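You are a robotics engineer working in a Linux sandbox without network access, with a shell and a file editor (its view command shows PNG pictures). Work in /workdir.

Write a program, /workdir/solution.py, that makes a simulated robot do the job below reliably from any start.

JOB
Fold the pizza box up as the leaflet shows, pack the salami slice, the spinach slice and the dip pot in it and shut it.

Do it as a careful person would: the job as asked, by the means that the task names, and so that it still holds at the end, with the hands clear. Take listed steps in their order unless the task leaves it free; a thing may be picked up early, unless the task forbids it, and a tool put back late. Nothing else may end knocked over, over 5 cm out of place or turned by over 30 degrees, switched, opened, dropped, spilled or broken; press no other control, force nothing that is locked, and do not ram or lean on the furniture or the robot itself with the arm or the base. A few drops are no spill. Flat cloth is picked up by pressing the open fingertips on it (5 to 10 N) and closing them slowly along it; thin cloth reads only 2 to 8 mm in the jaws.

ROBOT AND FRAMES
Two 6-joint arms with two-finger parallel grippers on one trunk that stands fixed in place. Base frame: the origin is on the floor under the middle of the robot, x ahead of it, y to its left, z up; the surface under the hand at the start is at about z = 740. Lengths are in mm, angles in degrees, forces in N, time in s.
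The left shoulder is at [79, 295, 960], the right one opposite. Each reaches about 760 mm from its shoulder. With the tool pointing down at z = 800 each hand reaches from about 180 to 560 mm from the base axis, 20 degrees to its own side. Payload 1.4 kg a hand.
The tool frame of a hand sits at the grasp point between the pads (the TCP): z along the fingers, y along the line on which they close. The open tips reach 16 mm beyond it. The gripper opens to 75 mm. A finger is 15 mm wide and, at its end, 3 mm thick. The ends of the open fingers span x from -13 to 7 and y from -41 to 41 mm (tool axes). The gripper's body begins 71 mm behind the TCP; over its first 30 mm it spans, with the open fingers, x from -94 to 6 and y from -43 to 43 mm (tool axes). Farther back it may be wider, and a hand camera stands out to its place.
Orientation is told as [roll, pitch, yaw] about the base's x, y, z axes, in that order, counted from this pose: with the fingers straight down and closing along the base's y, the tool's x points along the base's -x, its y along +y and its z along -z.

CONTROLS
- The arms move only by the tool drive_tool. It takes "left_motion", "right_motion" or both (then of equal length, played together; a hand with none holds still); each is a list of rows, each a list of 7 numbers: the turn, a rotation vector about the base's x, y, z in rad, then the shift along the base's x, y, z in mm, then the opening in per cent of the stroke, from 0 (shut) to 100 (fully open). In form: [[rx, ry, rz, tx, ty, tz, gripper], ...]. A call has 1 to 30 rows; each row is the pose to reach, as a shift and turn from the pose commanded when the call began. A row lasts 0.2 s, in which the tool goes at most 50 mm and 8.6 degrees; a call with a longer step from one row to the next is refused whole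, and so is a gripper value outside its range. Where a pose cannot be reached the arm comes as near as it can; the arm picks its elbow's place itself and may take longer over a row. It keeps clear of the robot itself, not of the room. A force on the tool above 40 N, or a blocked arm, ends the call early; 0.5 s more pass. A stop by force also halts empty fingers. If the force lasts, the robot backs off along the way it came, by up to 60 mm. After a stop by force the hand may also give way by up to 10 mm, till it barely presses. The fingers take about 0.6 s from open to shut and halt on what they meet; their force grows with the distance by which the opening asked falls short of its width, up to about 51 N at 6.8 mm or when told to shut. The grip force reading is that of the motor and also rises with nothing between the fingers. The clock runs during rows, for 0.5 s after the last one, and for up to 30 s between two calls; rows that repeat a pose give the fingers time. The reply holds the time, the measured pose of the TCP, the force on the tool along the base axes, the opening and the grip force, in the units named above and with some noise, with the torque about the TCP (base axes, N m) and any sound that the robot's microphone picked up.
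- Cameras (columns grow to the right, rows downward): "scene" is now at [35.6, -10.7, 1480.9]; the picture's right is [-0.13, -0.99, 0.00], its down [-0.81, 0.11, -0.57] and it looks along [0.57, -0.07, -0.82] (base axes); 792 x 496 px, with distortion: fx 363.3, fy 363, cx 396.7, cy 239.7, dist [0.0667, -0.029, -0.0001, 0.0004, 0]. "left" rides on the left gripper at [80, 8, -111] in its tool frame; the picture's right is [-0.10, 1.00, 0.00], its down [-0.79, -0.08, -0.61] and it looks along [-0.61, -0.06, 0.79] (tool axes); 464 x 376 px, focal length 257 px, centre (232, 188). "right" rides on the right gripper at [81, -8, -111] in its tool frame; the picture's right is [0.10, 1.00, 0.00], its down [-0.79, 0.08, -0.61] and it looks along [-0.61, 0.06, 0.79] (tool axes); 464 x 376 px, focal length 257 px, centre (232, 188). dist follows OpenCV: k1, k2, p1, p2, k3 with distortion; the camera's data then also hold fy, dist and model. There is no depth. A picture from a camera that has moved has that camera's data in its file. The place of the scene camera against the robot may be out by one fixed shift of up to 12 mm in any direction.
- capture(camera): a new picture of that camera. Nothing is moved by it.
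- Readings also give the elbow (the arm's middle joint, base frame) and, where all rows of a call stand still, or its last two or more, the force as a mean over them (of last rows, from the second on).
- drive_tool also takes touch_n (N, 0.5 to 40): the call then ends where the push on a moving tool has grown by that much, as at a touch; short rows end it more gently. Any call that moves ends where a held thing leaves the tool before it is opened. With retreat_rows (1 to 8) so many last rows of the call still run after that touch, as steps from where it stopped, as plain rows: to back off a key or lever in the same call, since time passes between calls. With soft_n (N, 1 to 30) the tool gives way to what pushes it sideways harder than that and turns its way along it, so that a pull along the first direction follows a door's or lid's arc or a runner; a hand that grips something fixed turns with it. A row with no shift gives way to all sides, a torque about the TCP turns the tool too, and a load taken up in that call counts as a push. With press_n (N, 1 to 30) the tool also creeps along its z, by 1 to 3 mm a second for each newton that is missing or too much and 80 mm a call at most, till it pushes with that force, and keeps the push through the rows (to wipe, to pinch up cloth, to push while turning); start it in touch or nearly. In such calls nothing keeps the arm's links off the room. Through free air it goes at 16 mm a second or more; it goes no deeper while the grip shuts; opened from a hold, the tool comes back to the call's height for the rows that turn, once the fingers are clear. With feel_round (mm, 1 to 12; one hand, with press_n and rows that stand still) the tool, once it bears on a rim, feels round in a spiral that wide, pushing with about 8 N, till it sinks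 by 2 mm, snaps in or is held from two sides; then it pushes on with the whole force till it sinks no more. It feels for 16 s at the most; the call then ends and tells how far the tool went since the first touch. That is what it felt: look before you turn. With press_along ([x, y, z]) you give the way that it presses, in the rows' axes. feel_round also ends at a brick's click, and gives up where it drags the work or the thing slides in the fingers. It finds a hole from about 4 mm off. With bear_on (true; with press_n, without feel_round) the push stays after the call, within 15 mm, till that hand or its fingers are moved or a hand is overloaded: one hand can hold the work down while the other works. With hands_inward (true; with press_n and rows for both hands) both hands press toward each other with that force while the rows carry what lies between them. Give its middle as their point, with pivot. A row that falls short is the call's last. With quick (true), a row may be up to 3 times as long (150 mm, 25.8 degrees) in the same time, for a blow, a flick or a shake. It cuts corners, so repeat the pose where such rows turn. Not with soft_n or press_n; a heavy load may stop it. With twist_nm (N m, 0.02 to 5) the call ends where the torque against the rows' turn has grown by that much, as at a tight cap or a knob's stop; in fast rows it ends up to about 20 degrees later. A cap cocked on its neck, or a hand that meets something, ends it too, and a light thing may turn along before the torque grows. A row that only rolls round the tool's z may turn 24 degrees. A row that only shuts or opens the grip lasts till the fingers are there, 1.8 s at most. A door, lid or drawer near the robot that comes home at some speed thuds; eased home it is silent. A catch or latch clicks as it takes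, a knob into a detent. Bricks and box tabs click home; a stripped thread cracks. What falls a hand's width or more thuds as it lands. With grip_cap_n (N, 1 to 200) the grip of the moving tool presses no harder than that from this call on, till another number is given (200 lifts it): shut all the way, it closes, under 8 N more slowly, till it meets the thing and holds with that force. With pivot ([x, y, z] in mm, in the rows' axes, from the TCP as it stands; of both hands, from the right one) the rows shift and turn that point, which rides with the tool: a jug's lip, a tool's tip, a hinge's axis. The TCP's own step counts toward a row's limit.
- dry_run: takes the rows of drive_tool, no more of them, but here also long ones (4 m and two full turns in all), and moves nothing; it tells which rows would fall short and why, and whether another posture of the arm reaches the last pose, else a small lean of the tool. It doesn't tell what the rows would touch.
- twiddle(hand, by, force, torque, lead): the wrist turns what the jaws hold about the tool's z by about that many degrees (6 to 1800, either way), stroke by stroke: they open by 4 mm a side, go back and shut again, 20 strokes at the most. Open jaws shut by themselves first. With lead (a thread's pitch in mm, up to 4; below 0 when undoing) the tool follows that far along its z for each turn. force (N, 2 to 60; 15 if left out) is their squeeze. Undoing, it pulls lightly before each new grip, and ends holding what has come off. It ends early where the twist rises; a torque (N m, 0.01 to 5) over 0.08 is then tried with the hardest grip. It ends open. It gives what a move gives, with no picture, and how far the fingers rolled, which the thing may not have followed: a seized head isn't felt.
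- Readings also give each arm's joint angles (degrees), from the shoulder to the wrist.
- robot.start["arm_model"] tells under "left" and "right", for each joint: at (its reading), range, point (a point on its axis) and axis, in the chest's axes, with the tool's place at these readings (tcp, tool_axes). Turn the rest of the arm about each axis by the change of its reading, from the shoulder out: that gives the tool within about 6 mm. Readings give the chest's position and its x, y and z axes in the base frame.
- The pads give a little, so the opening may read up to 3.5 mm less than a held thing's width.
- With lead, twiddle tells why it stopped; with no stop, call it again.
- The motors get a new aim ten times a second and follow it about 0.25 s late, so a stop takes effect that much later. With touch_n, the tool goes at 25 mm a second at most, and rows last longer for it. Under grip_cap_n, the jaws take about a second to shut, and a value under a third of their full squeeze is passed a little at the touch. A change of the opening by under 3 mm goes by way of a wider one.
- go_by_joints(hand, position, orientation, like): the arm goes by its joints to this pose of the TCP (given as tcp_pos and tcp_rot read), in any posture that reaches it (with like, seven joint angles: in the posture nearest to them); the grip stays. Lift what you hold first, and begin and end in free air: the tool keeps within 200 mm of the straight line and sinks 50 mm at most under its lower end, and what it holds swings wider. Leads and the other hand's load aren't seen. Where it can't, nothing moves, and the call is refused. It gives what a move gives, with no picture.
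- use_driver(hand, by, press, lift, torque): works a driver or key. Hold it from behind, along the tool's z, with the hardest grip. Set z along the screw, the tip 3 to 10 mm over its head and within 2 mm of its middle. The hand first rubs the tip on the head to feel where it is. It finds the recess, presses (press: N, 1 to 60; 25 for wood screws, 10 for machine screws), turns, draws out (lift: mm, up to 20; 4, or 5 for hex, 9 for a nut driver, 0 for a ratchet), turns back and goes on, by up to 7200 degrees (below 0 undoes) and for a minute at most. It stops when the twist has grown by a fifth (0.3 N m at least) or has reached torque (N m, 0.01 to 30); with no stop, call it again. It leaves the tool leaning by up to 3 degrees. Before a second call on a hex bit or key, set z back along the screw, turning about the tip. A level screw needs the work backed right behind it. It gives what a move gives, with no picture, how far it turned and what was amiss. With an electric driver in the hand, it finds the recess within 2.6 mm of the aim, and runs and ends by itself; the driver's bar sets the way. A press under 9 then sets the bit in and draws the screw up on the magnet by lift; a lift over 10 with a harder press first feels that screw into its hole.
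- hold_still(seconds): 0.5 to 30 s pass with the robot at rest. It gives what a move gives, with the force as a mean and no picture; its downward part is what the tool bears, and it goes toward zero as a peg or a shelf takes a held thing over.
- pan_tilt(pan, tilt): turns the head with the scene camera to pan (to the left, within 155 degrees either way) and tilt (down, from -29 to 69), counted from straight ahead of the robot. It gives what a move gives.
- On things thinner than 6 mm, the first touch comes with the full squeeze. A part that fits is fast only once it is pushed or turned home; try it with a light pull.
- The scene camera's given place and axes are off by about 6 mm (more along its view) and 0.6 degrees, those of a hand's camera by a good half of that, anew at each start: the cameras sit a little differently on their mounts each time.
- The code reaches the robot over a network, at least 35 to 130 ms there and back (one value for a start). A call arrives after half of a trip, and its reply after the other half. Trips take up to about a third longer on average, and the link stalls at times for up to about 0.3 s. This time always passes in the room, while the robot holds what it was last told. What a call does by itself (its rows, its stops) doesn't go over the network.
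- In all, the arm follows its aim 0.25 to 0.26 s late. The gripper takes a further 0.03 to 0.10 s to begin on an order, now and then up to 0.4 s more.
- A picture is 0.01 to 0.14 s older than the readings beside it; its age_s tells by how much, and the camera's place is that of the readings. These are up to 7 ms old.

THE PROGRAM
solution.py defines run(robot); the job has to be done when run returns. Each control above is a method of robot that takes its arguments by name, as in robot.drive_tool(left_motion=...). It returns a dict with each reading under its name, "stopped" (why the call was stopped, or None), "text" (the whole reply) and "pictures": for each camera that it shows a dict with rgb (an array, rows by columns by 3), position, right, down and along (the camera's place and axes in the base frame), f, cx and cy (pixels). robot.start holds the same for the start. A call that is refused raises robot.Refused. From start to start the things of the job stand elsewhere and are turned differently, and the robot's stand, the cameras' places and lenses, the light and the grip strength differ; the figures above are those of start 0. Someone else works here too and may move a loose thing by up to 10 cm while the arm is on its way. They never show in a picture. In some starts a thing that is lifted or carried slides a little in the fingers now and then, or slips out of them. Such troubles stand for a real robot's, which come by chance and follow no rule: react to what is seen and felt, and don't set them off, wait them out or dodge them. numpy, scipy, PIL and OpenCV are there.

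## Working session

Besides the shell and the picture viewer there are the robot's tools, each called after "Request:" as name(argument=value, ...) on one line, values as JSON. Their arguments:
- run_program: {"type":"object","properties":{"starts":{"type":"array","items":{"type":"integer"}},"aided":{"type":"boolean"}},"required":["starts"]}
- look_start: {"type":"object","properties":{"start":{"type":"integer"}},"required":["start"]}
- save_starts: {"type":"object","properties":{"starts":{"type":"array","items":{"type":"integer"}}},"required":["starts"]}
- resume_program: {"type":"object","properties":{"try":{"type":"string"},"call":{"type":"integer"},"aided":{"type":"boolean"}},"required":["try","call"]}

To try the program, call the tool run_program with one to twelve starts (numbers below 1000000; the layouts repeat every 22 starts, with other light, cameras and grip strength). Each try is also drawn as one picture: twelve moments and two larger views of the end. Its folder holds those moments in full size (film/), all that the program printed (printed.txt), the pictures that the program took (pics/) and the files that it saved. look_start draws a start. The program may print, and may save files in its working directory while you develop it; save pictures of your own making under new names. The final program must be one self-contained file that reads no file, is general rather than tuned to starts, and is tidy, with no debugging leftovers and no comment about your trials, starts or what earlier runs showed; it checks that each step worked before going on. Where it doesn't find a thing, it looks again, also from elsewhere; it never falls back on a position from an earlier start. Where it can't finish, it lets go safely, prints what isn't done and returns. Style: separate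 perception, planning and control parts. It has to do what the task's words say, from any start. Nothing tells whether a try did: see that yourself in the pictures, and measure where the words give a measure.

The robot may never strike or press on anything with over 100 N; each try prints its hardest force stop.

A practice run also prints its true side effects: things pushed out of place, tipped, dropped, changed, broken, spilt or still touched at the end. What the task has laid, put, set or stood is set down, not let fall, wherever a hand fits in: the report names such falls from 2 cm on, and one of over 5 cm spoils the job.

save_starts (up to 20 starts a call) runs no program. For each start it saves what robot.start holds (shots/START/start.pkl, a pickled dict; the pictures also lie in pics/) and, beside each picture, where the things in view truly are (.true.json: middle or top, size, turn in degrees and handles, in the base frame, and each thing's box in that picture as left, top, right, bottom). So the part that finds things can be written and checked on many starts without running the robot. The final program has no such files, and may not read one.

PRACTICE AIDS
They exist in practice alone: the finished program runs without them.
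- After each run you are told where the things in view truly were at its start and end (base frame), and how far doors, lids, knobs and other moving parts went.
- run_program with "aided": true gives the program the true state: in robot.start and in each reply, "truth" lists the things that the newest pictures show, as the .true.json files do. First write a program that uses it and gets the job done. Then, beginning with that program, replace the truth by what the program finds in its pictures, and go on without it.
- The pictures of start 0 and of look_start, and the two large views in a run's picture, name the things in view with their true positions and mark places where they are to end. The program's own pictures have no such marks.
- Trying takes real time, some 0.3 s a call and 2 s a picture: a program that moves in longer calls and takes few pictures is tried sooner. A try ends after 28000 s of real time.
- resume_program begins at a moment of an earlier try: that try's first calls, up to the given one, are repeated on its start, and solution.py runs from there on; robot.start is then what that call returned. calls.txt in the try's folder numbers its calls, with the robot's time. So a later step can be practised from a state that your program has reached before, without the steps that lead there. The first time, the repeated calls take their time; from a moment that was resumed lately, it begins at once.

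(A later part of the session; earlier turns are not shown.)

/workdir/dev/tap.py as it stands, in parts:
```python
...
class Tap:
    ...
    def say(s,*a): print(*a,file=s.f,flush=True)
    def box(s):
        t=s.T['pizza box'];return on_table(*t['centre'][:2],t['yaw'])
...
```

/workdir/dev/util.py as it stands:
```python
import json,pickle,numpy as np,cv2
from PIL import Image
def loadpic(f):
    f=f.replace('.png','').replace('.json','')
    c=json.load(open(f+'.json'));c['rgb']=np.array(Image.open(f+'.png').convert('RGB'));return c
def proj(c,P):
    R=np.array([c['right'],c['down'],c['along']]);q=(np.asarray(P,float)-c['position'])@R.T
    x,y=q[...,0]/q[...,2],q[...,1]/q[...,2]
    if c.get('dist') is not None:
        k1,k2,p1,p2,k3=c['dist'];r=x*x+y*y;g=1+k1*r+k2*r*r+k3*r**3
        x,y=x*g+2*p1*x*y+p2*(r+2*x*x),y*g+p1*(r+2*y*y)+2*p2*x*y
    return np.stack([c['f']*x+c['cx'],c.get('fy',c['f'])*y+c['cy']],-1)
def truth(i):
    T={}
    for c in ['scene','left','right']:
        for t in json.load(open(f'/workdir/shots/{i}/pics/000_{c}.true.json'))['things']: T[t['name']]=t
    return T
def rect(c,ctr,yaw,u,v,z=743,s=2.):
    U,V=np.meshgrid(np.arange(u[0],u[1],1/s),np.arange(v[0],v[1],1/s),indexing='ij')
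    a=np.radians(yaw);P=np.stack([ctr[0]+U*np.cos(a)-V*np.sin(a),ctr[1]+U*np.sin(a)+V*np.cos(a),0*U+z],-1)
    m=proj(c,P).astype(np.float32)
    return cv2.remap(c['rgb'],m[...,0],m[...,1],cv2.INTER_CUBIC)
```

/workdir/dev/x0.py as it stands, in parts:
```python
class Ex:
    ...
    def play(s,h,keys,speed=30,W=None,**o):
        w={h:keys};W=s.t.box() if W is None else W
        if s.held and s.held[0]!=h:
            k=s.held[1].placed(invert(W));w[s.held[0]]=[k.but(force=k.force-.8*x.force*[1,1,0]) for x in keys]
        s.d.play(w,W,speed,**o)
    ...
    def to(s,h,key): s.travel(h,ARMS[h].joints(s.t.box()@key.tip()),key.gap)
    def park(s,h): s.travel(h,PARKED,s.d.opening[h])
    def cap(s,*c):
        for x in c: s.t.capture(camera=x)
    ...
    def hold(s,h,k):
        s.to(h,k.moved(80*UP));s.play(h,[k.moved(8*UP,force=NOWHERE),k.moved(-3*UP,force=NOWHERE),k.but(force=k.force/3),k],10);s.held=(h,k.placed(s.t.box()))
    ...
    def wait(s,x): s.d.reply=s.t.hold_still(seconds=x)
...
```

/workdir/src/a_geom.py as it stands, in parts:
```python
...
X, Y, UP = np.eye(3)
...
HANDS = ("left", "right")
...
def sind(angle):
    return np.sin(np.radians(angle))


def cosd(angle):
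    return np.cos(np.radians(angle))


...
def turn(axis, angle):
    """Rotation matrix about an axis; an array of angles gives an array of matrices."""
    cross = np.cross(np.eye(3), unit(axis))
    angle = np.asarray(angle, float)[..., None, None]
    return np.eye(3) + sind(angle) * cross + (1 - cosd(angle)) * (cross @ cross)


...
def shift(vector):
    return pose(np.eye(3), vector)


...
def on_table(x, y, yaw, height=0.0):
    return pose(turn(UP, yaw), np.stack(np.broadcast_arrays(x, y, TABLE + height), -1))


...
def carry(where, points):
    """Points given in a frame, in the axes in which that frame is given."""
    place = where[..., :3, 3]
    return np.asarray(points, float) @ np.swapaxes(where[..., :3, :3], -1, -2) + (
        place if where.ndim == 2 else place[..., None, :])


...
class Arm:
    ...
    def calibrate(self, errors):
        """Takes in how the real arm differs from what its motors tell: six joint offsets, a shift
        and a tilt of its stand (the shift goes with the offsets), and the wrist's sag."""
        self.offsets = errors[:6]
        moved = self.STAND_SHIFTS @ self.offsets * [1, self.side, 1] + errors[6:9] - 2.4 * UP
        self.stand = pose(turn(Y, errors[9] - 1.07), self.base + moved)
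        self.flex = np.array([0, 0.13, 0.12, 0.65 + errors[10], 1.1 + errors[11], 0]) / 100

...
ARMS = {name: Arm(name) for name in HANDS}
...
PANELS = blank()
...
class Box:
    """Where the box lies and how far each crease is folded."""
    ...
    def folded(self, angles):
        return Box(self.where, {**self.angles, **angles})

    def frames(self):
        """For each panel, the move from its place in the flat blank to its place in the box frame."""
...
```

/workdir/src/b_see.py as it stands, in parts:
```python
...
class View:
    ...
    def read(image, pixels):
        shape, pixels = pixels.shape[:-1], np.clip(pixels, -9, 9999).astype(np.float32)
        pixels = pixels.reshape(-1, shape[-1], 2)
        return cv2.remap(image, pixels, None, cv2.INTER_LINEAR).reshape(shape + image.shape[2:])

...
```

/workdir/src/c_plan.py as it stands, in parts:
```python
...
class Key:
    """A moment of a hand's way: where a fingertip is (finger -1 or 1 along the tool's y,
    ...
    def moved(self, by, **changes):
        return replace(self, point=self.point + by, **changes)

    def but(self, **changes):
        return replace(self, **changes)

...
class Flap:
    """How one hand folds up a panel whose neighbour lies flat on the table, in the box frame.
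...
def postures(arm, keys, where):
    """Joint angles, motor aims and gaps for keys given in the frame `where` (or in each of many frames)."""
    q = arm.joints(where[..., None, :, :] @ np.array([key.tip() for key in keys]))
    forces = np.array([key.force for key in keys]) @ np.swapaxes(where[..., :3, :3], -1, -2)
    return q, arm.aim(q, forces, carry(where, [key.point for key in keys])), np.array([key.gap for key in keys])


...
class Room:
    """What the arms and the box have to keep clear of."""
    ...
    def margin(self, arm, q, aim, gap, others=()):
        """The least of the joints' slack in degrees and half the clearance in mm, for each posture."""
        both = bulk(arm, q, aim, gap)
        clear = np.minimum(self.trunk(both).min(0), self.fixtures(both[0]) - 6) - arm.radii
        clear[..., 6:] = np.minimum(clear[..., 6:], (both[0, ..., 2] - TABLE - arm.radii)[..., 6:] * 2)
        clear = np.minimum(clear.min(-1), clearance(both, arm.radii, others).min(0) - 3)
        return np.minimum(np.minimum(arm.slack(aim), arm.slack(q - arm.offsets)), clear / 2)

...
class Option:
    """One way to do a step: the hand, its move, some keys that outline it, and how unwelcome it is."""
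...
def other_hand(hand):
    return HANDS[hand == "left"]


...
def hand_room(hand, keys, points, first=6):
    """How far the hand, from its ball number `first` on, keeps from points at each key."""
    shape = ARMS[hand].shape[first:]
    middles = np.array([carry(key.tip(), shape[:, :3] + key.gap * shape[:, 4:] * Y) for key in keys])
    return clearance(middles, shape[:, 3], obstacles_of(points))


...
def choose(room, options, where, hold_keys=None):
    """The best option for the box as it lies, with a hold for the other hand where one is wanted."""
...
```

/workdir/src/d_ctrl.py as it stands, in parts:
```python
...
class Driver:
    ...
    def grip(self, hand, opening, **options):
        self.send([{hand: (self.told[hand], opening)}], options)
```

```bash
cd /workdir; cat dev/tap.py dev/x0.py dev/x1.py dev/x2.py dev/x4.py dev/mock.py dev/lg dev/lib.py dev/mont.py
```

```text
# ---------------- dev only ----------------
import pickle
class Tap:
    def __init__(s,r):
        s.r=r;s.start=r.start;s.Refused=r.Refused;s.n=0;s.T={};s.log=[];s.f=open('log.txt','w');s.prev={};s.note(r.start,'start',{})
        global TAP;TAP=s
    def say(s,*a): print(*a,file=s.f,flush=True)
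    def box(s):
        t=s.T['pizza box'];return on_table(*t['centre'][:2],t['yaw'])
    def angle(s,n): return s.T.get(n,{'now':15})['now']
    def note(s,o,name,k):
        for t in o.get('truth') or []: s.T[t['name'].replace('pizza box ','')]=t
        if 'left_tcp_pos' in o: s.o=o
        s.log.append(dict(n=s.n,o={k:v for k,v in s.o.items() if k not in('pictures','truth')},T=dict(s.T)))
        out=[s.n]
        for h in HANDS:
            if h+'_motion' in k:
                out+=[h[0],'g%.0f/%.0f'%(o[h+'_finger_gap'],o[h+'_gripper_force'])]
                if 'pizza box' in s.T:
                    B=invert(s.box());d=Driver.__new__(Driver);d.reply=o
                    out+=['F%d,%d,%d'%tuple((B[:3,:3]@o[h+'_wrist_force']).round()),'@%d,%d,%d'%tuple((B@d.tip(h))[:3,3].round())]
        for n,t in s.T.items():
            v='%.0f'%t['now'] if 'now' in t else '%d,%d,%d'%(*t['centre'][:2],t['yaw'])+('/%d'%t['tilt'] if t.get('tilt') else '') if n=='pizza box' else None
            if v in('-0','1','-1'): v='0'
            if v and s.prev.get(n,'0')!=v: out.append(''.join(w[0] for w in n.split())+'='+v)
            s.prev[n]=v
        ex=[l for l in o.get('text','').split('\n') if l and not l.startswith(('left_','right_','clock','chest','head','left joints','right joints'))]
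        if name in('drive_tool','hold_still'): out+=ex
        if len(out)>1: s.say(*out)
    def __getattr__(s,name):
        def call(**k):
            o=getattr(s.r,name)(**k);s.n+=1;s.note(o,name,k);return o
        return call
def run(robot):
    t=Tap(robot)
    try: main(t)
    except Trouble as e: t.say('TROUBLE',e)
    finally: pickle.dump(t.log,open('log.pkl','wb'))
class Ex:
    def __init__(s,t):
        s.t=t;s.d=Driver(t);s.room=Room();s.room.leaflet=on_table(605,340,-40)@shift([0,-96,0]);s.held=None
        ARMS['left'].calibrate(np.array([0.22, 0.38, -0.12, -1.37, 1.27, -0.15, 0.85, -0.62, 1.34, -0.23, 0.0, 0.0]));ARMS['right'].calibrate(np.array([0.07, -0.1, -0.08, 2.73, 0.15, 0.45, 0.5, -0.39, -1.57, 0.12, 0.0, 0.0]))
    def other(s,h): return obstacles_of(bulk(ARMS[other_hand(h)],s.d.joints(other_hand(h)),s.d.aim(other_hand(h)),s.d.gap(other_hand(h))),ARMS[h].radii)
    def B(s): return Box(s.t.box()).folded({n:s.t.T[n]['now'] for n in PANELS if n in s.t.T})
    def play(s,h,keys,speed=30,W=None,**o):
        w={h:keys};W=s.t.box() if W is None else W
        if s.held and s.held[0]!=h:
            k=s.held[1].placed(invert(W));w[s.held[0]]=[k.but(force=k.force-.8*x.force*[1,1,0]) for x in keys]
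        s.d.play(w,W,speed,**o)
    def travel(s,h,q,gap):
        a=ARMS[h];s.d.trim[h]=np.zeros(6);s.d.follow({h:[(a.aim(x),gap) for x in s.room.route(a,s.d.joints(h),q,gap,np.vstack([s.other(h),obstacles_of(carry(s.t.box(),standing(s.B())),4)]))]})
    def to(s,h,key): s.travel(h,ARMS[h].joints(s.t.box()@key.tip()),key.gap)
    def park(s,h): s.travel(h,PARKED,s.d.opening[h])
    def cap(s,*c):
        for x in c: s.t.capture(camera=x)
    def pick(s,n,slides,hands=HANDS):
        W=standing(s.B().folded({n:0}));O=[Option(h,f,f.outline(),abs(ti)*.4+abs(sl)*.08+(40-le)*.4) for h in hands for fa in(1,-1) for ti in(-16,-8,0,8,16) for sl in slides for le in((40,) if 'side' in n else(30,40)) for f in[Flap(n,fa,ti,sl,le)]]
        o=choose(s.room,[o for o in O if hand_room(o.hand,o.keys,W).min()>4],s.t.box());s.t.say(n,o.margin,o.hand,o.cost);return o.hand,o.move
    def flap(s,n,angle,wait,least,slides=(-40,0,40),hands=HANDS):
        h,f=s.pick(n,slides,hands);d=s.d;s.to(h,f.hover())
        for k in range(7):
            s.cap(h);a=s.t.angle(n);W=s.t.box();s.t.say('REST',a)
            if a>=least: break
            k0=f.straddle(-4) if a<8 else f.reach(a);d.trim[h]=np.zeros(6)
            s.play(h,[k0.moved(55*UP),k0.moved(8*UP)],20,grip_cap_n=200);d.settle(h,k0.moved(8*UP),W)
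            if a<8:
                for ks,c in f.crimp(-4): s.play(h,ks,W=W,grip_cap_n=c)
            else:
                for ks,c in f.stroke(a,angle):
                    for i in range(0,len(ks),13): s.play(h,ks[i:i+13],W=W,grip_cap_n=c)
                if ks[-1].gap<30 and wait: s.wait(wait)
            s.play(h,f.release(ks),W=W)
    def heading(s,h,p):
        v=invert(s.t.box())[:3,:3]@(carry(s.t.box(),p)-ARMS[h].base);return atand(v[1],v[0])
    def hold(s,h,k):
        s.to(h,k.moved(80*UP));s.play(h,[k.moved(8*UP,force=NOWHERE),k.moved(-3*UP,force=NOWHERE),k.but(force=k.force/3),k],10);s.held=(h,k.placed(s.t.box()))
    def unhold(s):
        h,k=s.held;s.held=None;s.play(h,[k.but(force=NOWHERE),k.moved(80*UP,force=NOWHERE)],20,np.eye(4));s.park(h)
    def best(s,h,cands):
        r,c=max(((min(12,int(s.room.rate(ARMS[h],keys,s.t.box(),s.other(h))))-cost,c) for c,keys,cost in cands),key=lambda x:x[0])
        s.t.say('best',r,c);return c
    def wait(s,x): s.d.reply=s.t.hold_still(seconds=x)
    def ear(s,n,final,hands=HANDS,wait=8):
        way=lambda E,a,b:E.reach(a)[:1]+E.fold(a,b)[::4]+[E.key(b)]
        H=holds(12,grid((-50,0,50),(-45,0,45),[3]),standing(*[s.B().folded({n:a}) for a in(0,90,final)]))
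        def stroke(a,b): return a,b,choose(s.room,[Option(h,E,way(E,a,b),abs(ti)*.2) for h in hands for fa in(1,-1) for ti in range(-30,31,10) for E in[Ear(n,fa,ti)]],s.t.box(),H)
        S=max([[stroke(0,final)]]+[[stroke(0,m),stroke(.55*m,final)] for m in(70,95,120)],key=lambda c:min(x[2].score() for x in c)-4*len(c))
        for a,b,o in S:
            h,E=o.hand,o.move;s.t.say(n,a,b,h,o.margin,o.cost);s.hold(other_hand(h),o.hold)
            s.to(h,E.reach(a)[0]);s.cap(h);s.play(h,E.reach(a),15);s.d.grip(h,0,grip_cap_n=200);s.play(h,E.fold(a,b));s.wait(wait)
            s.play(h,E.fold(b,b*.6+4)+E.leave(b*.6),15);s.cap(h);s.park(h);s.unhold()
    def drag(s,by,h='left',at=(0,60)):
        p=np.array([*at,3.]);k=Key(p,pointing(s.heading(h,p),5,0),0,-9*UP);s.to(h,k.moved(60*UP));W=s.t.box();by=np.array([*by,0.])
        s.play(h,[k.moved(6*UP,force=NOWHERE),k,k,k.moved(by),k.moved(by),k.moved(by+60*UP,force=NOWHERE)],12,W);s.park(h);s.cap('scene')
    def shove(s,goal):
        B=s.t.box();path=np.array([between(B,goal,t) for t in np.linspace(0,1,9)]);C=[]
        for h in HANDS:
            for n,g in(('left side',3),('right side',3)):
                for fa,ti,sl in itertools.product((1,-1),(-24,-12,0,12,24),(-50,0,50)):
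                    f=Flap(n,fa,ti,sl);k=Key(f.origin+30*UP,f.upright,3,squeeze=75);C.append((min(12,s.room.rate(h,[k,k.moved(60*UP)],path).min())-abs(ti)*.2,h,k))
        r,h,k=max(C,key=lambda c:c[0]);s.t.say('shove',r,h,k.point);o=k.but(gap=36,squeeze=0)
        s.to(h,o.moved(60*UP));s.play(h,[o,o,o.but(gap=20),k,k],15);s.d.grip(h,0,grip_cap_n=200)
        s.play(h,[k.placed(p) for p in path]+[o.placed(goal)]*3+[o.moved(60*UP).placed(goal)],15,np.eye(4));s.cap(h)
def main(t):
    e=Ex(t);d=e.d;e.cap('scene','left')
    for n,a in(('left side',89),('right side',89),('front wall',89),('wall top',85),('inner wall',94),('left front ear',90),('right front ear',90),('right lid wing',81)): t.T.setdefault(n,{'now':a})

    e.flap('left lid wing',168,1,85,(-25,0,25),['left']);e.flap('right lid wing',168,1,85,(-25,0,25),['left']);e.park('left');e.cap('scene')
    e.ear('left back ear',148);e.ear('right back ear',148);e.cap('scene')
def lidkey(f,beta,lam,r,lean,force,drop=0):
    d=lambda a:cosd(a)*Y+sind(a)*UP
    return Key(f.origin+49*d(beta)+r*d(beta+lam)+3*d(beta+lam-90)*(drop==0)+(5*Y-drop*UP)*(drop>0),turn(X,lean)@f.upright,0,force)
def sweepA(f,lean):
    K=[]
    for th in [0,0,0,0,1,2,4,6,9,12,16,20]+list(range(25,91,5)):
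        K.append(lidkey(f,.57*th,.43*th,183.5,lean,-Y*np.interp(th,[0,10,30,90],[4.5,4,2,1.3])-UP*np.interp(th,[0,1],[1.5,0]),np.interp(th,[0,15,60],[1,6,30])))
    K=[K[0].idle(70).moved(14*Y),K[0].idle(6).moved(14*Y),K[0].idle(-1).moved(12*Y),K[0].idle(-1)]+K
    return K+[lidkey(f,.57*th,.43*th,150,lean,-1.5*Y) for th in range(95,126,5)]
def main(t):
    e=Ex(t);d=e.d;e.cap('scene');B=t.box();box=Box(B).folded({n:90 for n in PANELS if n not in('floor','lid','back wall') and 'tab' not in n})
    O=[Option(h,K,K[::5]+K[-1:],abs(ti)*.2+(le+24)*.3) for h in HANDS for fa in(1,-1) for ti in(-15,0,15) for le in(-24,-16) for K in[sweepA(Flap('back wall',fa,ti,0),le)]]
    H=holds(14,grid((-50,0,50),(-30,0),[3]),standing(box,box.folded({'back wall':75,'lid':55})))
    o=choose(e.room,O,B,H);t.say(o.hand,o.margin,o.cost);h,K=o.hand,o.move
    e.hold(other_hand(h),o.hold);e.to(h,K[0]);e.cap(h);e.play(h,K[1:2],20);d.settle(h,K[1],B)
    for i in range(2,len(K),7): e.play(h,K[i:i+7],15,B)
    e.cap('scene');e.wait(3);e.play(h,[k.idle() for k in K[:-18:-1]]+[K[-17].idle(60).moved(30*Y)],20,B);e.cap(h,'scene');e.park(h);e.unhold();e.cap('scene')
def front(tilt,facing,slide=0):
    f=Flap('front wall',facing,tilt,slide)
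    def K(s,z,lean,gap,fs,fz,finger=-1,shut=False):
        return Key(f.origin-s*f.out+z*UP,turn(f.axis,lean)@f.upright,gap,-fs*f.out+fz*UP,finger*f.outer,shut)
    d=lambda a:np.array([-cosd(a),sind(a)])
    def P(a1,a2,a3,r,off): return 49*d(a1)+7*d(a1+a2)+r*d(a1+a2+a3)-off*d(a1+a2+a3+90)
    W={}
    W['reach']=[K(-122,70,-24,0,0,0),K(-120,8,-24,0,0,0),K(-116,0,-24,0,0,-1),K(-102,0,-24,0,2,0)]
    W['up']=[]
    for a in np.linspace(0,78,14):
        le=np.interp(a,[30,78],[-24,-15]);F=np.interp(a,[0,40,78],[5,3.5,3]),np.interp(a,[0,15,70],[0,1.5,0])
        W['up'].append(K(*(P(a,min(a,6),16+min(a,14),47,0)-11*d(90+le)-7*d(180+le)),le,0,*F))
    W['over']=[]
    for p in np.linspace(38,140,14):
        a1=84;a2=np.interp(p,[38,74,180],[7,16,90]);tip=P(a1,a2,p-a2,37,np.interp(p,[35,90],[4,1.5]));l=tip-P(a1,a2,0,0,0)
        F=np.linalg.solve([[tip[1],-tip[0]],[l[1],-l[0]]],[.28,np.interp(p-a2,[16,46,140],[0,.24,.42])])
        W['over'].append(K(*tip,np.interp(p,[35,100],[-15,0]),max(0,tip[0]+np.interp(p,[35,100],[-25,24])),*F))
    a=W['over'][-1];s,z=tip
    W['close']=[K(s+(8.5-s)*t,z+(17-z)*min(1,1.5*t),0,a.gap+(10-a.gap)*t,F[0]*(1-t),-6) for t in np.linspace(0,1,9)[1:]]
    W['pinch']=[K(3.5,25,0,10,0,-6,0,True)]*2
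    W['loose']=[K(3.5,28,0,16,3,0,0)]*3+[K(3.5,z,0,16,3,-10,0) for z in(25,20,15,12)]
    W['snug']=[K(3.5,12,0,10,3,-6,0)]*5
    W['leave']=[K(3.5,12,0,9,0,0,0)]+[K(3.5,14,0,40,0,0,0)]*3+[K(3.5,80,0,40,0,0,0)]
    return W
def press(e,h,forces):
    a=ARMS[h];B=e.t.box();F=25
    C=[(Key(np.array([u,-91,54.]),pointing(hd,ti,ro),0,-F*UP),ti*.2) for u in(45,60,72) for hd in range(0,360,30) for ti in(0,8,16,24) for ro in range(-180,180,15)]
    C=[(k,c+8*abs(k.axes[0,0])) for k,c in C]
    q=a.joints(B@np.array([k.tip() for k,_ in C]));T=a.forward(q);aim=a.aim(q,np.tile(-F*UP,(len(q),1)),T[:,:3,3])
    m=e.room.margin(a,q,0,aim,e.other(h));i=np.argmax(np.minimum(m,10)-[c for _,c in C]);k=C[i][0];e.t.say('press',int(m[i]),k.point,k.axes.round(2).T.tolist())
    e.to(h,k.moved(40*UP));e.cap(h);e.play(h,[k.moved(8*UP,force=NOWHERE),k.moved(-3*UP,force=NOWHERE)],8)
    for F in forces:
        e.play(h,[k.but(force=-F*UP)],8,W=B);e.wait(3)
    e.cap(h);e.play(h,[k.but(force=NOWHERE),k.moved(40*UP,force=NOWHERE)],15,W=B);e.park(h)
def roll(e,h):
    W=front(20,1,35)
    e.hold('left',sum(W.values(),[])[::4],16);e.cap('left');e.to(h,W['reach'][0])
    for n,ks in W.items():
        e.t.say(n)
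        if n=='leave': ks=ks[:-1]
        for i in range(0,len(ks),14): e.play(h,ks[i:i+14],12)
        if n in('up','snug','leave'): e.cap(h)
        if n=='snug': e.unhold();e.cap('scene');press(e,'left',[8,14,18,22,26,30])
def main(t):
    e=Ex(t);d=e.d;e.cap('scene','left')
    roll(e,'right')
"""offline kinematic check: python3 mock.py START | python3 mock.py RUNNO CALL"""
import sys,os,runpy,pickle,glob,numpy as np
sys.path.insert(0,'/workdir/dev')
from k0 import Rt,rpy,Ro,margin,HANDS
from util import truth
class Mock:
    class Refused(Exception): pass
    def __init__(s,st): s.start=st;s.o=dict(st);s.n=0
    def out(s): s.n+=1;s.o=dict(s.o,text='',stopped=None);return s.o
    def drive_tool(s,**k):
        for h in HANDS:
            if h+'_motion' in k:
                p,R=np.array(s.o[h+'_tcp_pos']),Rt(s.o[h+'_tcp_rot']);s.o=dict(s.o)
                m=min(margin(h,p+r[3:6],Ro.from_rotvec(r[:3]).as_matrix()@R) for r in k[h+'_motion']);r=k[h+'_motion'][-1]
                if m<0: print(s.n+1,'UNREACHABLE',h,m)
                s.o[h+'_tcp_pos']=list(p+r[3:6]);s.o[h+'_tcp_rot']=list(rpy(Ro.from_rotvec(r[:3]).as_matrix()@R));s.o[h+'_finger_gap']=r[6]*.75
        d=G['Driver'].__new__(G['Driver']);d.reply=s.o;r=G['ARMS']['left'].radii;D=(np.linalg.norm(d.balls('left')[:,None]-d.balls('right'),axis=-1)-r-r[:,None]).min()
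        if D<8: print(s.n+1,'ARMS CLOSE',int(D))
        return s.out()
    def capture(s,camera): return dict(s.out(),pictures={camera:None})
    def __getattr__(s,n): return lambda **k:s.out()
if len(sys.argv)==2:
    i=int(sys.argv[1]);st=pickle.load(open(f'/workdir/shots/{i}/start.pkl','rb'));st['truth']=list(truth(i).values())
else:
    L=pickle.load(open(glob.glob(f'/workdir/runs/{int(sys.argv[1]):03d}_*')[0]+'/log.pkl','rb'));e=L[int(sys.argv[2])];st=dict(e['o'],text='',truth=[dict(v,name=k) for k,v in e['T'].items()])
os.chdir('/tmp');G={'__name__':'__main__'};exec(open('/workdir/solution.py').read(),G);G['run'](Mock(st))
print(*[l for l in open('log.txt') if not l[0].isdigit()],'mock done')
#!/usr/bin/env python3
import sys,glob
R=sorted(glob.glob('/workdir/runs/*'))[-1] if len(sys.argv)<2 or sys.argv[1]=='-' else glob.glob(f'/workdir/runs/{int(sys.argv[1]):03d}_*')[0]
print(R);print(open(R+'/log.txt').read())
import sys,glob,pickle,time;sys.path.insert(0,'/workdir/dev')
from util import loadpic,truth,Image
for f in sorted(glob.glob('/workdir/src/*.py')): exec(compile(open(f).read(),f,'exec'))
np.set_printoptions(suppress=True,linewidth=200,precision=2)
def campose(c): return pose(np.array([c['right'],c['down'],c['along']]).T,c['position'])
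def rundir(n,s=None): return glob.glob(f'/workdir/runs/{n:03d}_start{"*" if s is None else s}')[0]
def shots(R,off=0):
    """(hand, picture, log entry, driver) for each hand picture of a run"""
    L=pickle.load(open(R+'/log.pkl','rb'));out=[];k=0
    for f in sorted(glob.glob(R+'/pics/*_left.png')+glob.glob(R+'/pics/*_right.png')):
        h=f[:-4].split('_')[-1];c=loadpic(f);c['file']=f
        for j in range(k,len(L)):
            d=Driver.__new__(Driver);d.reply=L[j]['o']
            if np.linalg.norm(carry(invert(d.reading(h)),c['position'])-[80.5,8*ARMS[h].side,-111])<1.5: out.append((h,c,L[min(j+1,len(L)-1)],d));k=j;break
    return out
def overlay(view,box,span=3,zoom=1):
    im=np.clip(view.rgb*185*(.55+.45*view.free[...,None]),0,255).astype(np.uint8);im=cv2.resize(im,None,fx=zoom,fy=zoom,interpolation=cv2.INTER_CUBIC)
    o=Outline(view,box,1.6);s,f,e,n=o.match(view,box,span);p=view.project(o.points(box),box.where);good=f&(abs(((p-e)*n).sum(1))<1.6)
    for q,g in zip(p[s],good[s]): cv2.circle(im,tuple(((q+.5)*zoom*4-2).astype(int).tolist()),4,(0,200,0) if g else (255,0,0),-1,shift=2)
    return im
def sheet(ims,cols,scale=1):
    ims=[cv2.resize(i,None,fx=scale,fy=scale,interpolation=cv2.INTER_AREA) for i in ims];ims+=[ims[0]*0]*(-len(ims)%cols)
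    Image.fromarray(np.vstack([np.hstack(ims[k:k+cols]) for k in range(0,len(ims),cols)])).save('/tmp/a.png')
def truebox(T):
    b=T['pizza box'];return Box(on_table(*b['centre'][:2],b['yaw'])).folded({n:T[n]['now'] for n in PANELS if n in T})
import sys
from PIL import Image, ImageDraw
def mont(files,cols,scale,out='/tmp/a.png',crop=None):
    ims=[Image.open(f).convert('RGB') for f in files]
    if crop: ims=[i.crop(crop) if i.width>700 else i for i in ims]
    ims=[i.resize((int(i.width*scale),int(i.height*scale)),Image.LANCZOS) for i in ims]
    rows=[list(zip(ims,files))[k:k+cols] for k in range(0,len(ims),cols)]
    W=max(sum(i.width for i,_ in r) for r in rows);H=sum(max(i.height for i,_ in r) for r in rows)
    M=Image.new('RGB',(W,H));y=0
    for r in rows:
        x=0
        for i,f in r:
            ImageDraw.Draw(i).text((3,3),f.split('/')[-1][:-4],fill='red');M.paste(i,(x,y));x+=i.width
        y+=max(i.height for i,_ in r)
    M.save(out);print(M.size)
if __name__=='__main__':
    a=sys.argv[1:];crop=None
    if a[0].startswith('c'): crop=tuple(map(int,a.pop(0)[1:].split(',')))
    mont(a[2:],int(a[0]),float(a[1]),crop=crop)
```

Request:
resume_program(try="058_start2", call=351, aided=true)

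```text
start 2: the program ran to its end; ended at 870 s after 22 calls; force stops 0; side effects: none; picture: runs/059_start2/film.png
truly, at the start (base frame, mm): pizza box middle [393.0, 113.0, 741.0], turned 47.0 degrees; salami slice middle [577.0, -106.0, 760.0], turned -117.0 degrees; pizza box inside top [391.0, 114.0, 743.0], turned 47.0 degrees; spinach slice middle [655.0, -151.0, 760.0], turned -123.0 degrees; dip pot middle [734.0, -191.0, 762.0], turned -110.0 degrees; pizza box left front ear middle [402.0, -56.0, 741.0], turned to -0.0 degrees (shut 90.0, open 0.0); pizza box left back ear middle [225.0, 111.0, 741.0], turned to 0.0 degrees (shut 90.0, open 0.0); pizza box left side middle [313.0, 28.0, 741.0], turned to 0.0 degrees (shut 90.0, open 0.0); pizza box back wall middle [304.0, 196.0, 741.0], turned to -0.0 degrees (shut 90.0, open 0.0); pizza box left lid wing middle [144.0, 200.0, 741.0], turned to 0.0 degrees (shut 90.0, open 0.0); pizza box inner wall middle [521.0, -8.0, 741.0], turned to 0.0 degrees (shut 90.0, open 0.0); pizza box wall top middle [501.0, 10.0, 741.0], turned to -0.0 degrees (shut 90.0, open 0.0); pizza box front wall middle [481.0, 30.0, 741.0], turned to -0.0 degrees (shut 90.0, open 0.0); pizza box lid middle [220.0, 275.0, 741.0], turned to 0.0 degrees (shut 90.0, open 0.0); pizza box right back ear middle [384.0, 280.0, 741.0], turned to 0.0 degrees (shut 90.0, open 0.0); pizza box right side middle [472.0, 197.0, 741.0], turned to 0.0 degrees (shut 90.0, open 0.0)
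truly, at the end (base frame, mm): pizza box middle [425.0, -9.0, 742.0], turned 14.0 degrees; salami slice middle [579.0, -107.0, 760.0], turned -117.0 degrees; pizza box inside top [425.0, -7.0, 743.0], turned 14.0 degrees; spinach slice middle [656.0, -152.0, 760.0], turned -123.0 degrees; dip pot middle [735.0, -191.0, 762.0], turned -110.0 degrees; pizza box lid flap middle [354.0, 280.0, 838.0], turned to 99.4 degrees (shut 90.0, open 0.0); pizza box left lid wing middle [287.0, 186.0, 801.0], turned to 87.7 degrees (shut 90.0, open 0.0); pizza box lid middle [371.0, 212.0, 782.0], turned to 26.1 degrees (shut 90.0, open 0.0); pizza box right lid wing middle [455.0, 227.0, 800.0], turned to 95.3 degrees (shut 90.0, open 0.0); pizza box wall top middle [448.0, -100.0, 791.0], turned to 84.3 degrees (shut 90.0, open 0.0); pizza box front wall middle [449.0, -103.0, 766.0], turned to 89.4 degrees (shut 90.0, open 0.0); pizza box left back ear middle [340.0, 67.0, 766.0], turned to 87.4 degrees (shut 90.0, open 0.0); pizza box inner wall middle [447.0, -96.0, 767.0], turned to 94.8 degrees (shut 90.0, open 0.0); pizza box leaflet middle [605.0, 340.0, 873.0], turned -40.0 degrees; pizza box back wall middle [396.0, 109.0, 741.0], turned to -0.0 degrees (shut 90.0, open 0.0); pizza box right back ear middle [466.0, 97.0, 767.0], turned to 89.7 degrees (shut 90.0, open 0.0)
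truly, parts that move: pizza box left front ear turns from 90 (shut) to 0 (open) degrees: -0 at the start, -0 to -0 on the way, -0 at the end; pizza box left back ear turns from 90 (shut) to 0 (open) degrees: 0 at the start, -0.6 to 147.7 on the way, 87.4 at the end; pizza box left side turns from 90 (shut) to 0 (open) degrees: 0 at the start, 0 to 88.9 on the way, 88.9 at the end; pizza box back wall turns from 90 (shut) to 0 (open) degrees: -0 at the start, -1.4 to 8 on the way, -0 at the end; pizza box left lid wing turns from 90 (shut) to 0 (open) degrees: 0 at the start, 0 to 159.3 on the way, 87.7 at the end; pizza box inner wall turns from 90 (shut) to 0 (open) degrees: 0 at the start, 0 to 94.8 on the way, 94.8 at the end; pizza box wall top turns from 90 (shut) to 0 (open) degrees: -0 at the start, -0 to 85 on the way, 84.3 at the end; pizza box front wall turns from 90 (shut) to 0 (open) degrees: -0 at the start, -0 to 89.4 on the way, 89.4 at the end
```

```bash
cd /workdir/dev; ./lg; ls ../runs/059_start2/pics
```

```text
/workdir/runs/059_start2
0 pb=425,-9,14 lf=99 llw=88 rlw=95 wt=84 lbe=87 fw=89 iw=95 rbe=90
left 12.35516908938726 5.4
2 r g0/38 F-6,-1,1 @-51,-31,83 ls=89 rs=89
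3 r g0/39 F3,1,15 @-51,-31,0
4 l g0/39 F0,0,2 @1,348,73
6 l g0/39 F-1,0,2 @0,349,9 r g0/38 F2,0,15 @-51,-31,0
7 l g0/39 F-1,0,0 @-1,349,6
8 l g0/39 F0,0,0 @-1,348,6
9 l g0/39 F3,5,-2 @-2,329,3 r g0/39 F2,-3,12 @-51,-29,1
10 l g0/38 F-3,4,-1 @-2,321,62 r g0/39 F1,-2,13 @-51,-30,0 l=9 bw=8
11 l g0/40 F-2,5,2 @-2,253,150 r g0/38 F2,-1,12 @-51,-31,0 l=54 bw=0
12 l g0/39 F-4,4,-2 @1,124,195 r g0/38 F-1,0,13 @-51,-31,0 l=26
13 l g0/39 F-2,3,-1 @-3,17,174 r g0/38 F-1,-1,13 @-51,-31,0
16 l g0/39 F-2,0,-3 @-2,304,188 r g0/39 F-1,0,13 @-51,-32,0
17 rfe=90
19 l g0/40 F2,1,2 @-45,327,330
20 r g0/39 F1,1,-1 @-53,-30,78
21 r g0/39 F1,0,3 @-172,-259,325

415_scene.json
415_scene.png
416_scene.json
416_scene.png
420_left.json
420_left.png
429_scene.json
429_scene.png
432_left.json
432_left.png
433_scene.json
433_scene.png
437_scene.json
437_scene.png
```

```bash
cd /workdir/runs/059_start2; python3 ../../dev/mont.py 2 0.9 pics/416_scene.png pics/429_scene.png pics/433_scene.png pics/437_scene.png pics/420_left.png pics/432_left.png
```

```text
(1424, 1230)
```

View /tmp/a.png

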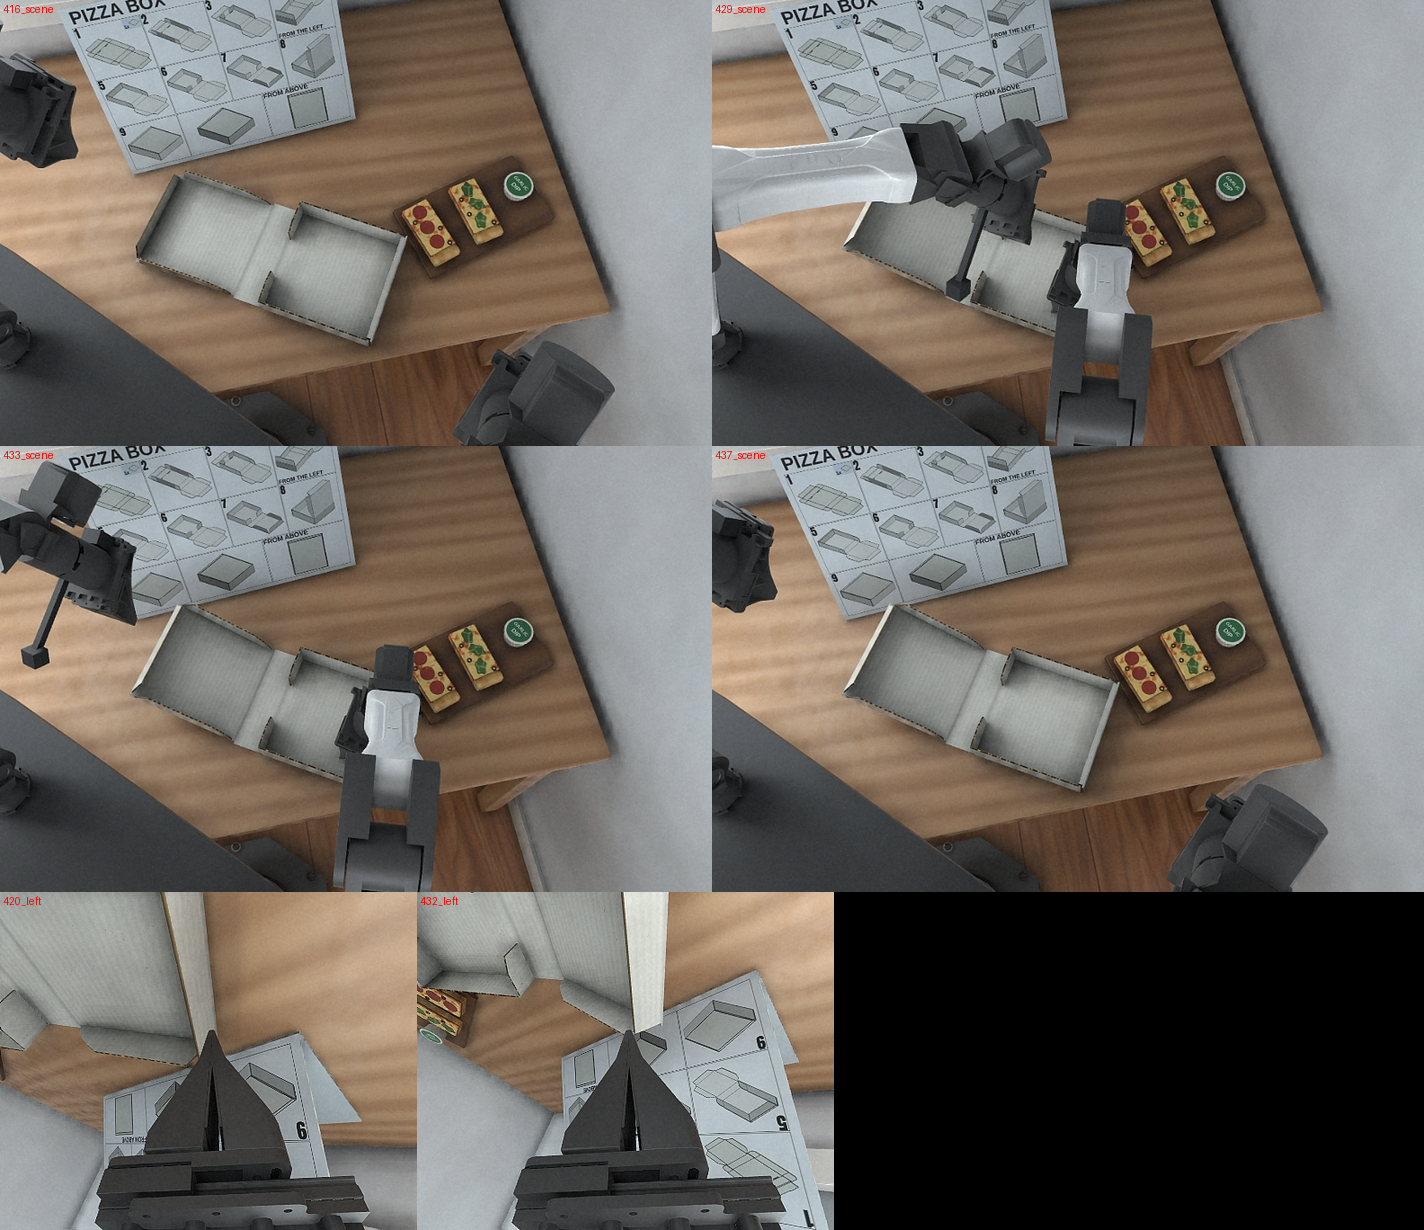

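```bash
cd /workdir/dev; tail -3 ../runs/059_start2/calls.txt
cat > x2.py <<'E'
def lidpt(beta,lam,r,off):
    d=lambda a:cosd(a)*Y+sind(a)*UP
    return PANELS['back wall'].crease+49*d(beta)+r*d(beta+lam)+off*d(beta+lam-90)
def sweepB(f,rest,le0,le1,u=0):
    def K(th,off=4,F=None):
        beta=np.interp(th,[rest,rest+12,132,150,170,180],[0,6,89,89,87,89]);r=np.interp(th,[rest,60,125,145],[50,60,105,135])
        lean=np.interp(th,[60,130],[le0,le1]);n=cosd(th+90)*Y+sind(th+90)*UP
        return Key(lidpt(beta,th-beta,r,off)+u*X,turn(X,lean)@f.upright,0,n*(np.interp(th,[rest,rest+15],[0,2]) if F is None else F))
    k=K(rest,9)
    return dict(reach=[k.moved(-150*k.axes[:,2]),k.moved(-70*k.axes[:,2]),k],up=[K(t) for t in np.linspace(rest,145,25)],down=[K(t) for t in np.linspace(145,180,13)],press=[K(180,2,F) for F in(4,7,10,10,10)],leave=[K(180,o,0) for o in(4,10,20,40,80)])
def pinches():
    return [Key(f.origin+34*UP-ins*f.out,f.upright,g,squeeze=75) for n,g,ins,sls in(('left side',3,0,(-65,65)),('right side',3,0,(-65,65)),('front wall',10,3.5,(-65,65))) for fa in(1,-1) for ti in range(-48,49,12) for sl in sls for f in[Flap(n,fa,ti,sl)] if f.origin[1]<0]
def main(t):
    e=Ex(t);d=e.d;e.cap('scene');B=t.box();box=Box(B).folded({n:90 for n in PANELS if n not in('floor','lid','back wall') and 'tab' not in n})
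    O=[Option(h,W,W['reach']+W['up'][::4]+W['press'][-1:],abs(ti)*.2+abs(le+10)*.1) for h in HANDS for fa in(1,-1) for ti in(-30,-15,0,15,30) for le in(-30,-10) for W in[sweepB(Flap('back wall',fa,ti,0),26,-58,le)]]
    lid=np.vstack([carry(b.frames()[n],PANELS[n].rim) for a in(40,50,58) for b in[box.folded({'back wall':90,'lid':a})] for n in PANELS if 'lid' in n])
    P=pinches();H=[k for k,r in zip(P,hand_room('left',[k.but(gap=25) for k in P],lid,0)) if r>8];t.say('holds',len(H))
    o=choose(e.room,O,B,H);t.say(o.hand,o.margin,o.cost,o.hold.point,o.hold.axes[:,2]);h,W=o.hand,o.move;g=other_hand(h);k=o.hold;op=k.but(gap=k.gap+22,squeeze=0)
    e.to(g,op.moved(60*UP));e.play(g,[op,op,op.but(gap=15),k,k],15);d.grip(g,0,grip_cap_n=200)
    e.to(h,W['reach'][0]);e.cap(h)
    for n,K in W.items():
        t.say(n)
        for i in range(0,len(K),4): e.play(h,K[i:i+4],15,B)
        if n=='up': e.cap('scene',g);e.play(g,[op]*4+[op.moved(-90*k.axes[:,2])],15,B)
        if n=='press': e.cap('scene',g);e.wait(5)
    e.cap(h,'scene');e.park(h);e.park(g);e.cap('scene')
E
./mk x0 x2; python3 mock.py 59 22
```

```text
371 866.4 s drive_tool
372 869.8 s drive_tool
373 869.9 s captureTraceback (most recent call last):
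  File "/workdir/dev/mock.py", line 26, in <module>
    os.chdir('/tmp');G={'__name__':'__main__'};exec(open('/workdir/solution.py').read(),G);G['run'](Mock(st))
                                                                                           ~~~~~~~~^^^^^^^^^^
  File "<string>", line 973, in run
  File "<string>", line 1058, in main
AttributeError: 'NoneType' object has no attribute 'point'
```

```bash
cd /workdir/dev; cat /tmp/log.txt; cat > /tmp/q.py <<'E'
exec(open('/workdir/dev/lib.py').read());exec(open('/workdir/dev/x2.py').read())
B=on_table(425,-9,14);room=Room();room.leaflet=on_table(605,340,-40)@shift([0,-96,0]);a=ARMS['left'];a.calibrate(np.zeros(12))
for fa in(1,-1):
  for ti in(-15,15):
    W=sweepB(Flap('back wall',fa,ti,0),26,-58,-20);K=W['reach']+W['up'][::6]+W['press'][-1:];q,aim,g=postures(a,K,B);print(fa,ti,room.margin(a,q,aim,g).round(),q[0].round(),q[2].round(),q[-1].round())
E
python3 /tmp/q.py
```

```text
0 pb=425,-9,14 lf=99 llw=88 l=26 rlw=95 wt=84 lbe=87 fw=89 iw=95 rbe=90 ls=89 rs=89 rfe=90
holds 8
1 -15 [-39. -42. -19. -18. -15. -12.  -5.   1.   3.] [-39.  11. 157.  24.  32. 157.] [   2.   47.  162.  -71.   44. -137.] [  49.   39.  102.   15.   94. -115.]
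1 15 [-23. -33. -51. -52. -57. -45. -26. -14. -11.] [-29.  43. 104.  76.  44. 138.] [ -7.  44. 125.  29.  33. 169.] [  38.   49.   77.   49.   65. -129.]
-1 -15 [-35. -41. -21. -20.  -7.  19.  19.  12.  19.] [-24.  57.  77.  83.  40. -35.] [ -6.  56. 101.  40.  32.  -8.] [31. 70. 41. 66. 65. 43.]
-1 15 [-4. 13. 19. 19. 18. 16. 16. 17. 18.] [-35.  20. 138.  28.  32. -15.] [ -7.  40. 144. -38.  39.  33.] [39. 44. 88. 24. 90. 56.]
```

```bash
cd /workdir/dev; python3 - <<'E'
s=open('x2.py').read()
a=s.index('def sweepB');b=s.index('def pinches')
s=s[:a]+'''def sweepB(f,rest,le0,le1,u=0):
    def K(beta,lam,r,lean,F,off=4):
        th=beta+lam;n=cosd(th+90)*Y+sind(th+90)*UP
        return Key(lidpt(beta,lam,r,off)+u*X,turn(X,lean)@f.upright,0,n*F)
    def L(*c,n=4): return [K(*x) for a,b in zip(c,c[1:]) for x in np.linspace(a,b,n+1)[1:]]
    k=K(0,rest,205,-40,0,14)
    return dict(reach=[k.moved(60*UP+10*Y),k],lift=L((0,rest-5,200,-40,0),(0,rest,168,-42,0),(0,45,150,-48,1),(0,66,130,le0,2),(0,66,35,le0,0)),
      up=L((0,66,35,le0,0),(30,50,45,le0,4),(60,45,57,(le0+le1)/2,4),(89,45,72,le1,4),(89,56,130,le1,2),n=8),down=L((89,56,130,le1,2),(87,83,130,le1,2),(89,91,130,le1,3),n=8),
      press=[K(89,91,130,le1,F,2) for F in(4,7,10,10)],leave=[K(89,91,130,le1,0,o) for o in(4,10,20,40,80)])
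'''+s[b:]
s=s.replace("W['reach']+W['up'][::4]","W['reach']+W['lift'][3::4]+W['up'][::6]").replace("26,-58,le","26,-52,le")
open('x2.py','w').write(s)
E
./mk x0 x2; python3 mock.py 59 22
```

```text
holds 8
 left 9.951606249426561 3.0 [-91.5 -65.   35.5] [ 0.          0.58778525 -0.80901699]
 reach
 lift
 up
 down
 press
 leave
 mock done
```

Request:
resume_program(try="059_start2", call=373, aided=true)

```text
start 2: the program ran to its end; ended at 899 s after 18 calls; force stops 0; side effects: pizza box lid is still touched; picture: runs/060_start2/film.png
truly, at the start (base frame, mm): pizza box middle [393.0, 113.0, 741.0], turned 47.0 degrees; salami slice middle [577.0, -106.0, 760.0], turned -117.0 degrees; pizza box inside top [391.0, 114.0, 743.0], turned 47.0 degrees; spinach slice middle [655.0, -151.0, 760.0], turned -123.0 degrees; dip pot middle [734.0, -191.0, 762.0], turned -110.0 degrees; pizza box left front ear middle [402.0, -56.0, 741.0], turned to -0.0 degrees (shut 90.0, open 0.0); pizza box left back ear middle [225.0, 111.0, 741.0], turned to 0.0 degrees (shut 90.0, open 0.0); pizza box left side middle [313.0, 28.0, 741.0], turned to 0.0 degrees (shut 90.0, open 0.0); pizza box back wall middle [304.0, 196.0, 741.0], turned to -0.0 degrees (shut 90.0, open 0.0); pizza box left lid wing middle [144.0, 200.0, 741.0], turned to 0.0 degrees (shut 90.0, open 0.0); pizza box inner wall middle [521.0, -8.0, 741.0], turned to 0.0 degrees (shut 90.0, open 0.0); pizza box wall top middle [501.0, 10.0, 741.0], turned to -0.0 degrees (shut 90.0, open 0.0); pizza box front wall middle [481.0, 30.0, 741.0], turned to -0.0 degrees (shut 90.0, open 0.0); pizza box lid middle [220.0, 275.0, 741.0], turned to 0.0 degrees (shut 90.0, open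 0.0); pizza box right back ear middle [384.0, 280.0, 741.0], turned to 0.0 degrees (shut 90.0, open 0.0); pizza box right side middle [472.0, 197.0, 741.0], turned to 0.0 degrees (shut 90.0, open 0.0)
truly, at the end (base frame, mm): pizza box middle [445.0, -52.0, 750.0], turned 1.0 degrees; salami slice middle [592.0, -128.0, 760.0], turned -113.0 degrees; pizza box inside top [445.0, -51.0, 752.0], turned 1.0 degrees; spinach slice middle [672.0, -167.0, 760.0], turned -119.0 degrees; dip pot middle [754.0, -201.0, 762.0], turned -106.0 degrees; pizza box lid middle [443.0, 60.0, 864.0], turned to 86.5 degrees (shut 90.0, open 0.0); pizza box left side middle [354.0, -56.0, 775.0], turned to 91.1 degrees (shut 90.0, open 0.0); pizza box lid flap middle [444.0, 12.0, 941.0], turned to 99.3 degrees (shut 90.0, open 0.0); pizza box left lid wing middle [356.0, 39.0, 861.0], turned to 86.9 degrees (shut 90.0, open 0.0); pizza box wall top middle [447.0, -150.0, 791.0], turned to 84.0 degrees (shut 90.0, open 0.0); pizza box inner wall middle [447.0, -144.0, 768.0], turned to 95.2 degrees (shut 90.0, open 0.0); pizza box right lid wing middle [529.0, 42.0, 861.0], turned to 95.2 degrees (shut 90.0, open 0.0); pizza box front wall middle [447.0, -151.0, 766.0], turned to 89.5 degrees (shut 90.0, open 0.0); pizza box back wall middle [443.0, 67.0, 768.0], turned to 17.1 degrees (shut 90.0, open 0.0); pizza box left back ear middle [380.0, 39.0, 783.0], turned to 87.3 degrees (shut 90.0, open 0.0); pizza box right back ear middle [508.0, 40.0, 784.0], turned to 89.5 degrees (shut 90.0, open 0.0)
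truly, parts that move: pizza box left front ear turns from 90 (shut) to 0 (open) degrees: -0 at the start, -0 to -0 on the way, -0 at the end; pizza box left back ear turns from 90 (shut) to 0 (open) degrees: 0 at the start, 0 to 87.4 on the way, 87.3 at the end; pizza box left side turns from 90 (shut) to 0 (open) degrees: 0 at the start, 0 to 91.5 on the way, 91.1 at the end; pizza box back wall turns from 90 (shut) to 0 (open) degrees: -0 at the start, -0.7 to 21.2 on the way, 17.1 at the end; pizza box left lid wing turns from 90 (shut) to 0 (open) degrees: 0 at the start, 0 to 87.7 on the way, 86.9 at the end; pizza box inner wall turns from 90 (shut) to 0 (open) degrees: 0 at the start, 0 to 95.2 on the way, 95.2 at the end; pizza box wall top turns from 90 (shut) to 0 (open) degrees: -0 at the start, -0 to 84.3 on the way, 84 at the end; pizza box front wall turns from 90 (shut) to 0 (open) degrees: -0 at the start, -0 to 89.5 on the way, 89.5 at the end
```

```bash
cd /workdir/dev; ./lg; cd ../runs/060_start2; python3 ../../dev/mont.py 3 0.7 $(ls pics/*.png | tail -n +3)
```

```text
/workdir/runs/060_start2
0 pb=425,-9,14 lf=99 llw=88 l=26 rlw=95 wt=84 fw=89 lbe=87 iw=95 rbe=90
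holds 8
left 9.951606249426561 3.0 [-91.5 -65.   35.5] [ 0.          0.58778525 -0.80901699]
2 r g25/0 F0,0,2 @-92,-67,95 ls=89 rs=89
3 r g2/51 F0,-1,5 @-91,-66,51 pb=432,-7,11 ls=92
4 r g2/51 F0,0,5 @-91,-66,51
5 l g0/40 F-2,-1,1 @2,347,142 l=25
6 rfe=90
reach
7 l g0/39 F-1,0,1 @-24,336,81
lift
8 l g0/39 F1,1,0 @-22,298,71 l=29
9 l g0/39 F4,3,-1 @-20,251,108 l=47
10 l g0/40 F-2,3,2 @-17,199,125 l=62 bw=5
11 l g0/40 F-2,2,2 @-17,165,34 l=59 fw=90 bw=3
up
12 l g0/39 F-2,2,-4 @-17,159,49 bw=12
13 l g0/40 F0,2,-3 @-16,147,71 pb=433,-7,11 l=74 bw=15
14 l g0/39 F2,2,-4 @-16,130,89 pb=433,-8,11 l=83 fw=89 bw=20
15 l g0/39 F-1,6,1 @-20,120,98 pb=437,-11,9 l=88 ls=91
16 l g0/39 F-2,10,2 @-20,117,100 pb=438,-13,8 l=87 fw=90 bw=21
17 l g0/39 F-2,15,7 @-22,107,117 pb=450,-26,1/5 llw=87
18 l g0/39 F2,0,0 @-8,127,131 pb=447,-50,0/6 bw=17 stopped in row 4 (right hand): the held thing left the tool; the commanded pose is now the measured one
TROUBLE a move ended early: stopped in row 4 (right hand): the held thing left the tool; the commanded pose is now the measured one

(324, 263)
```

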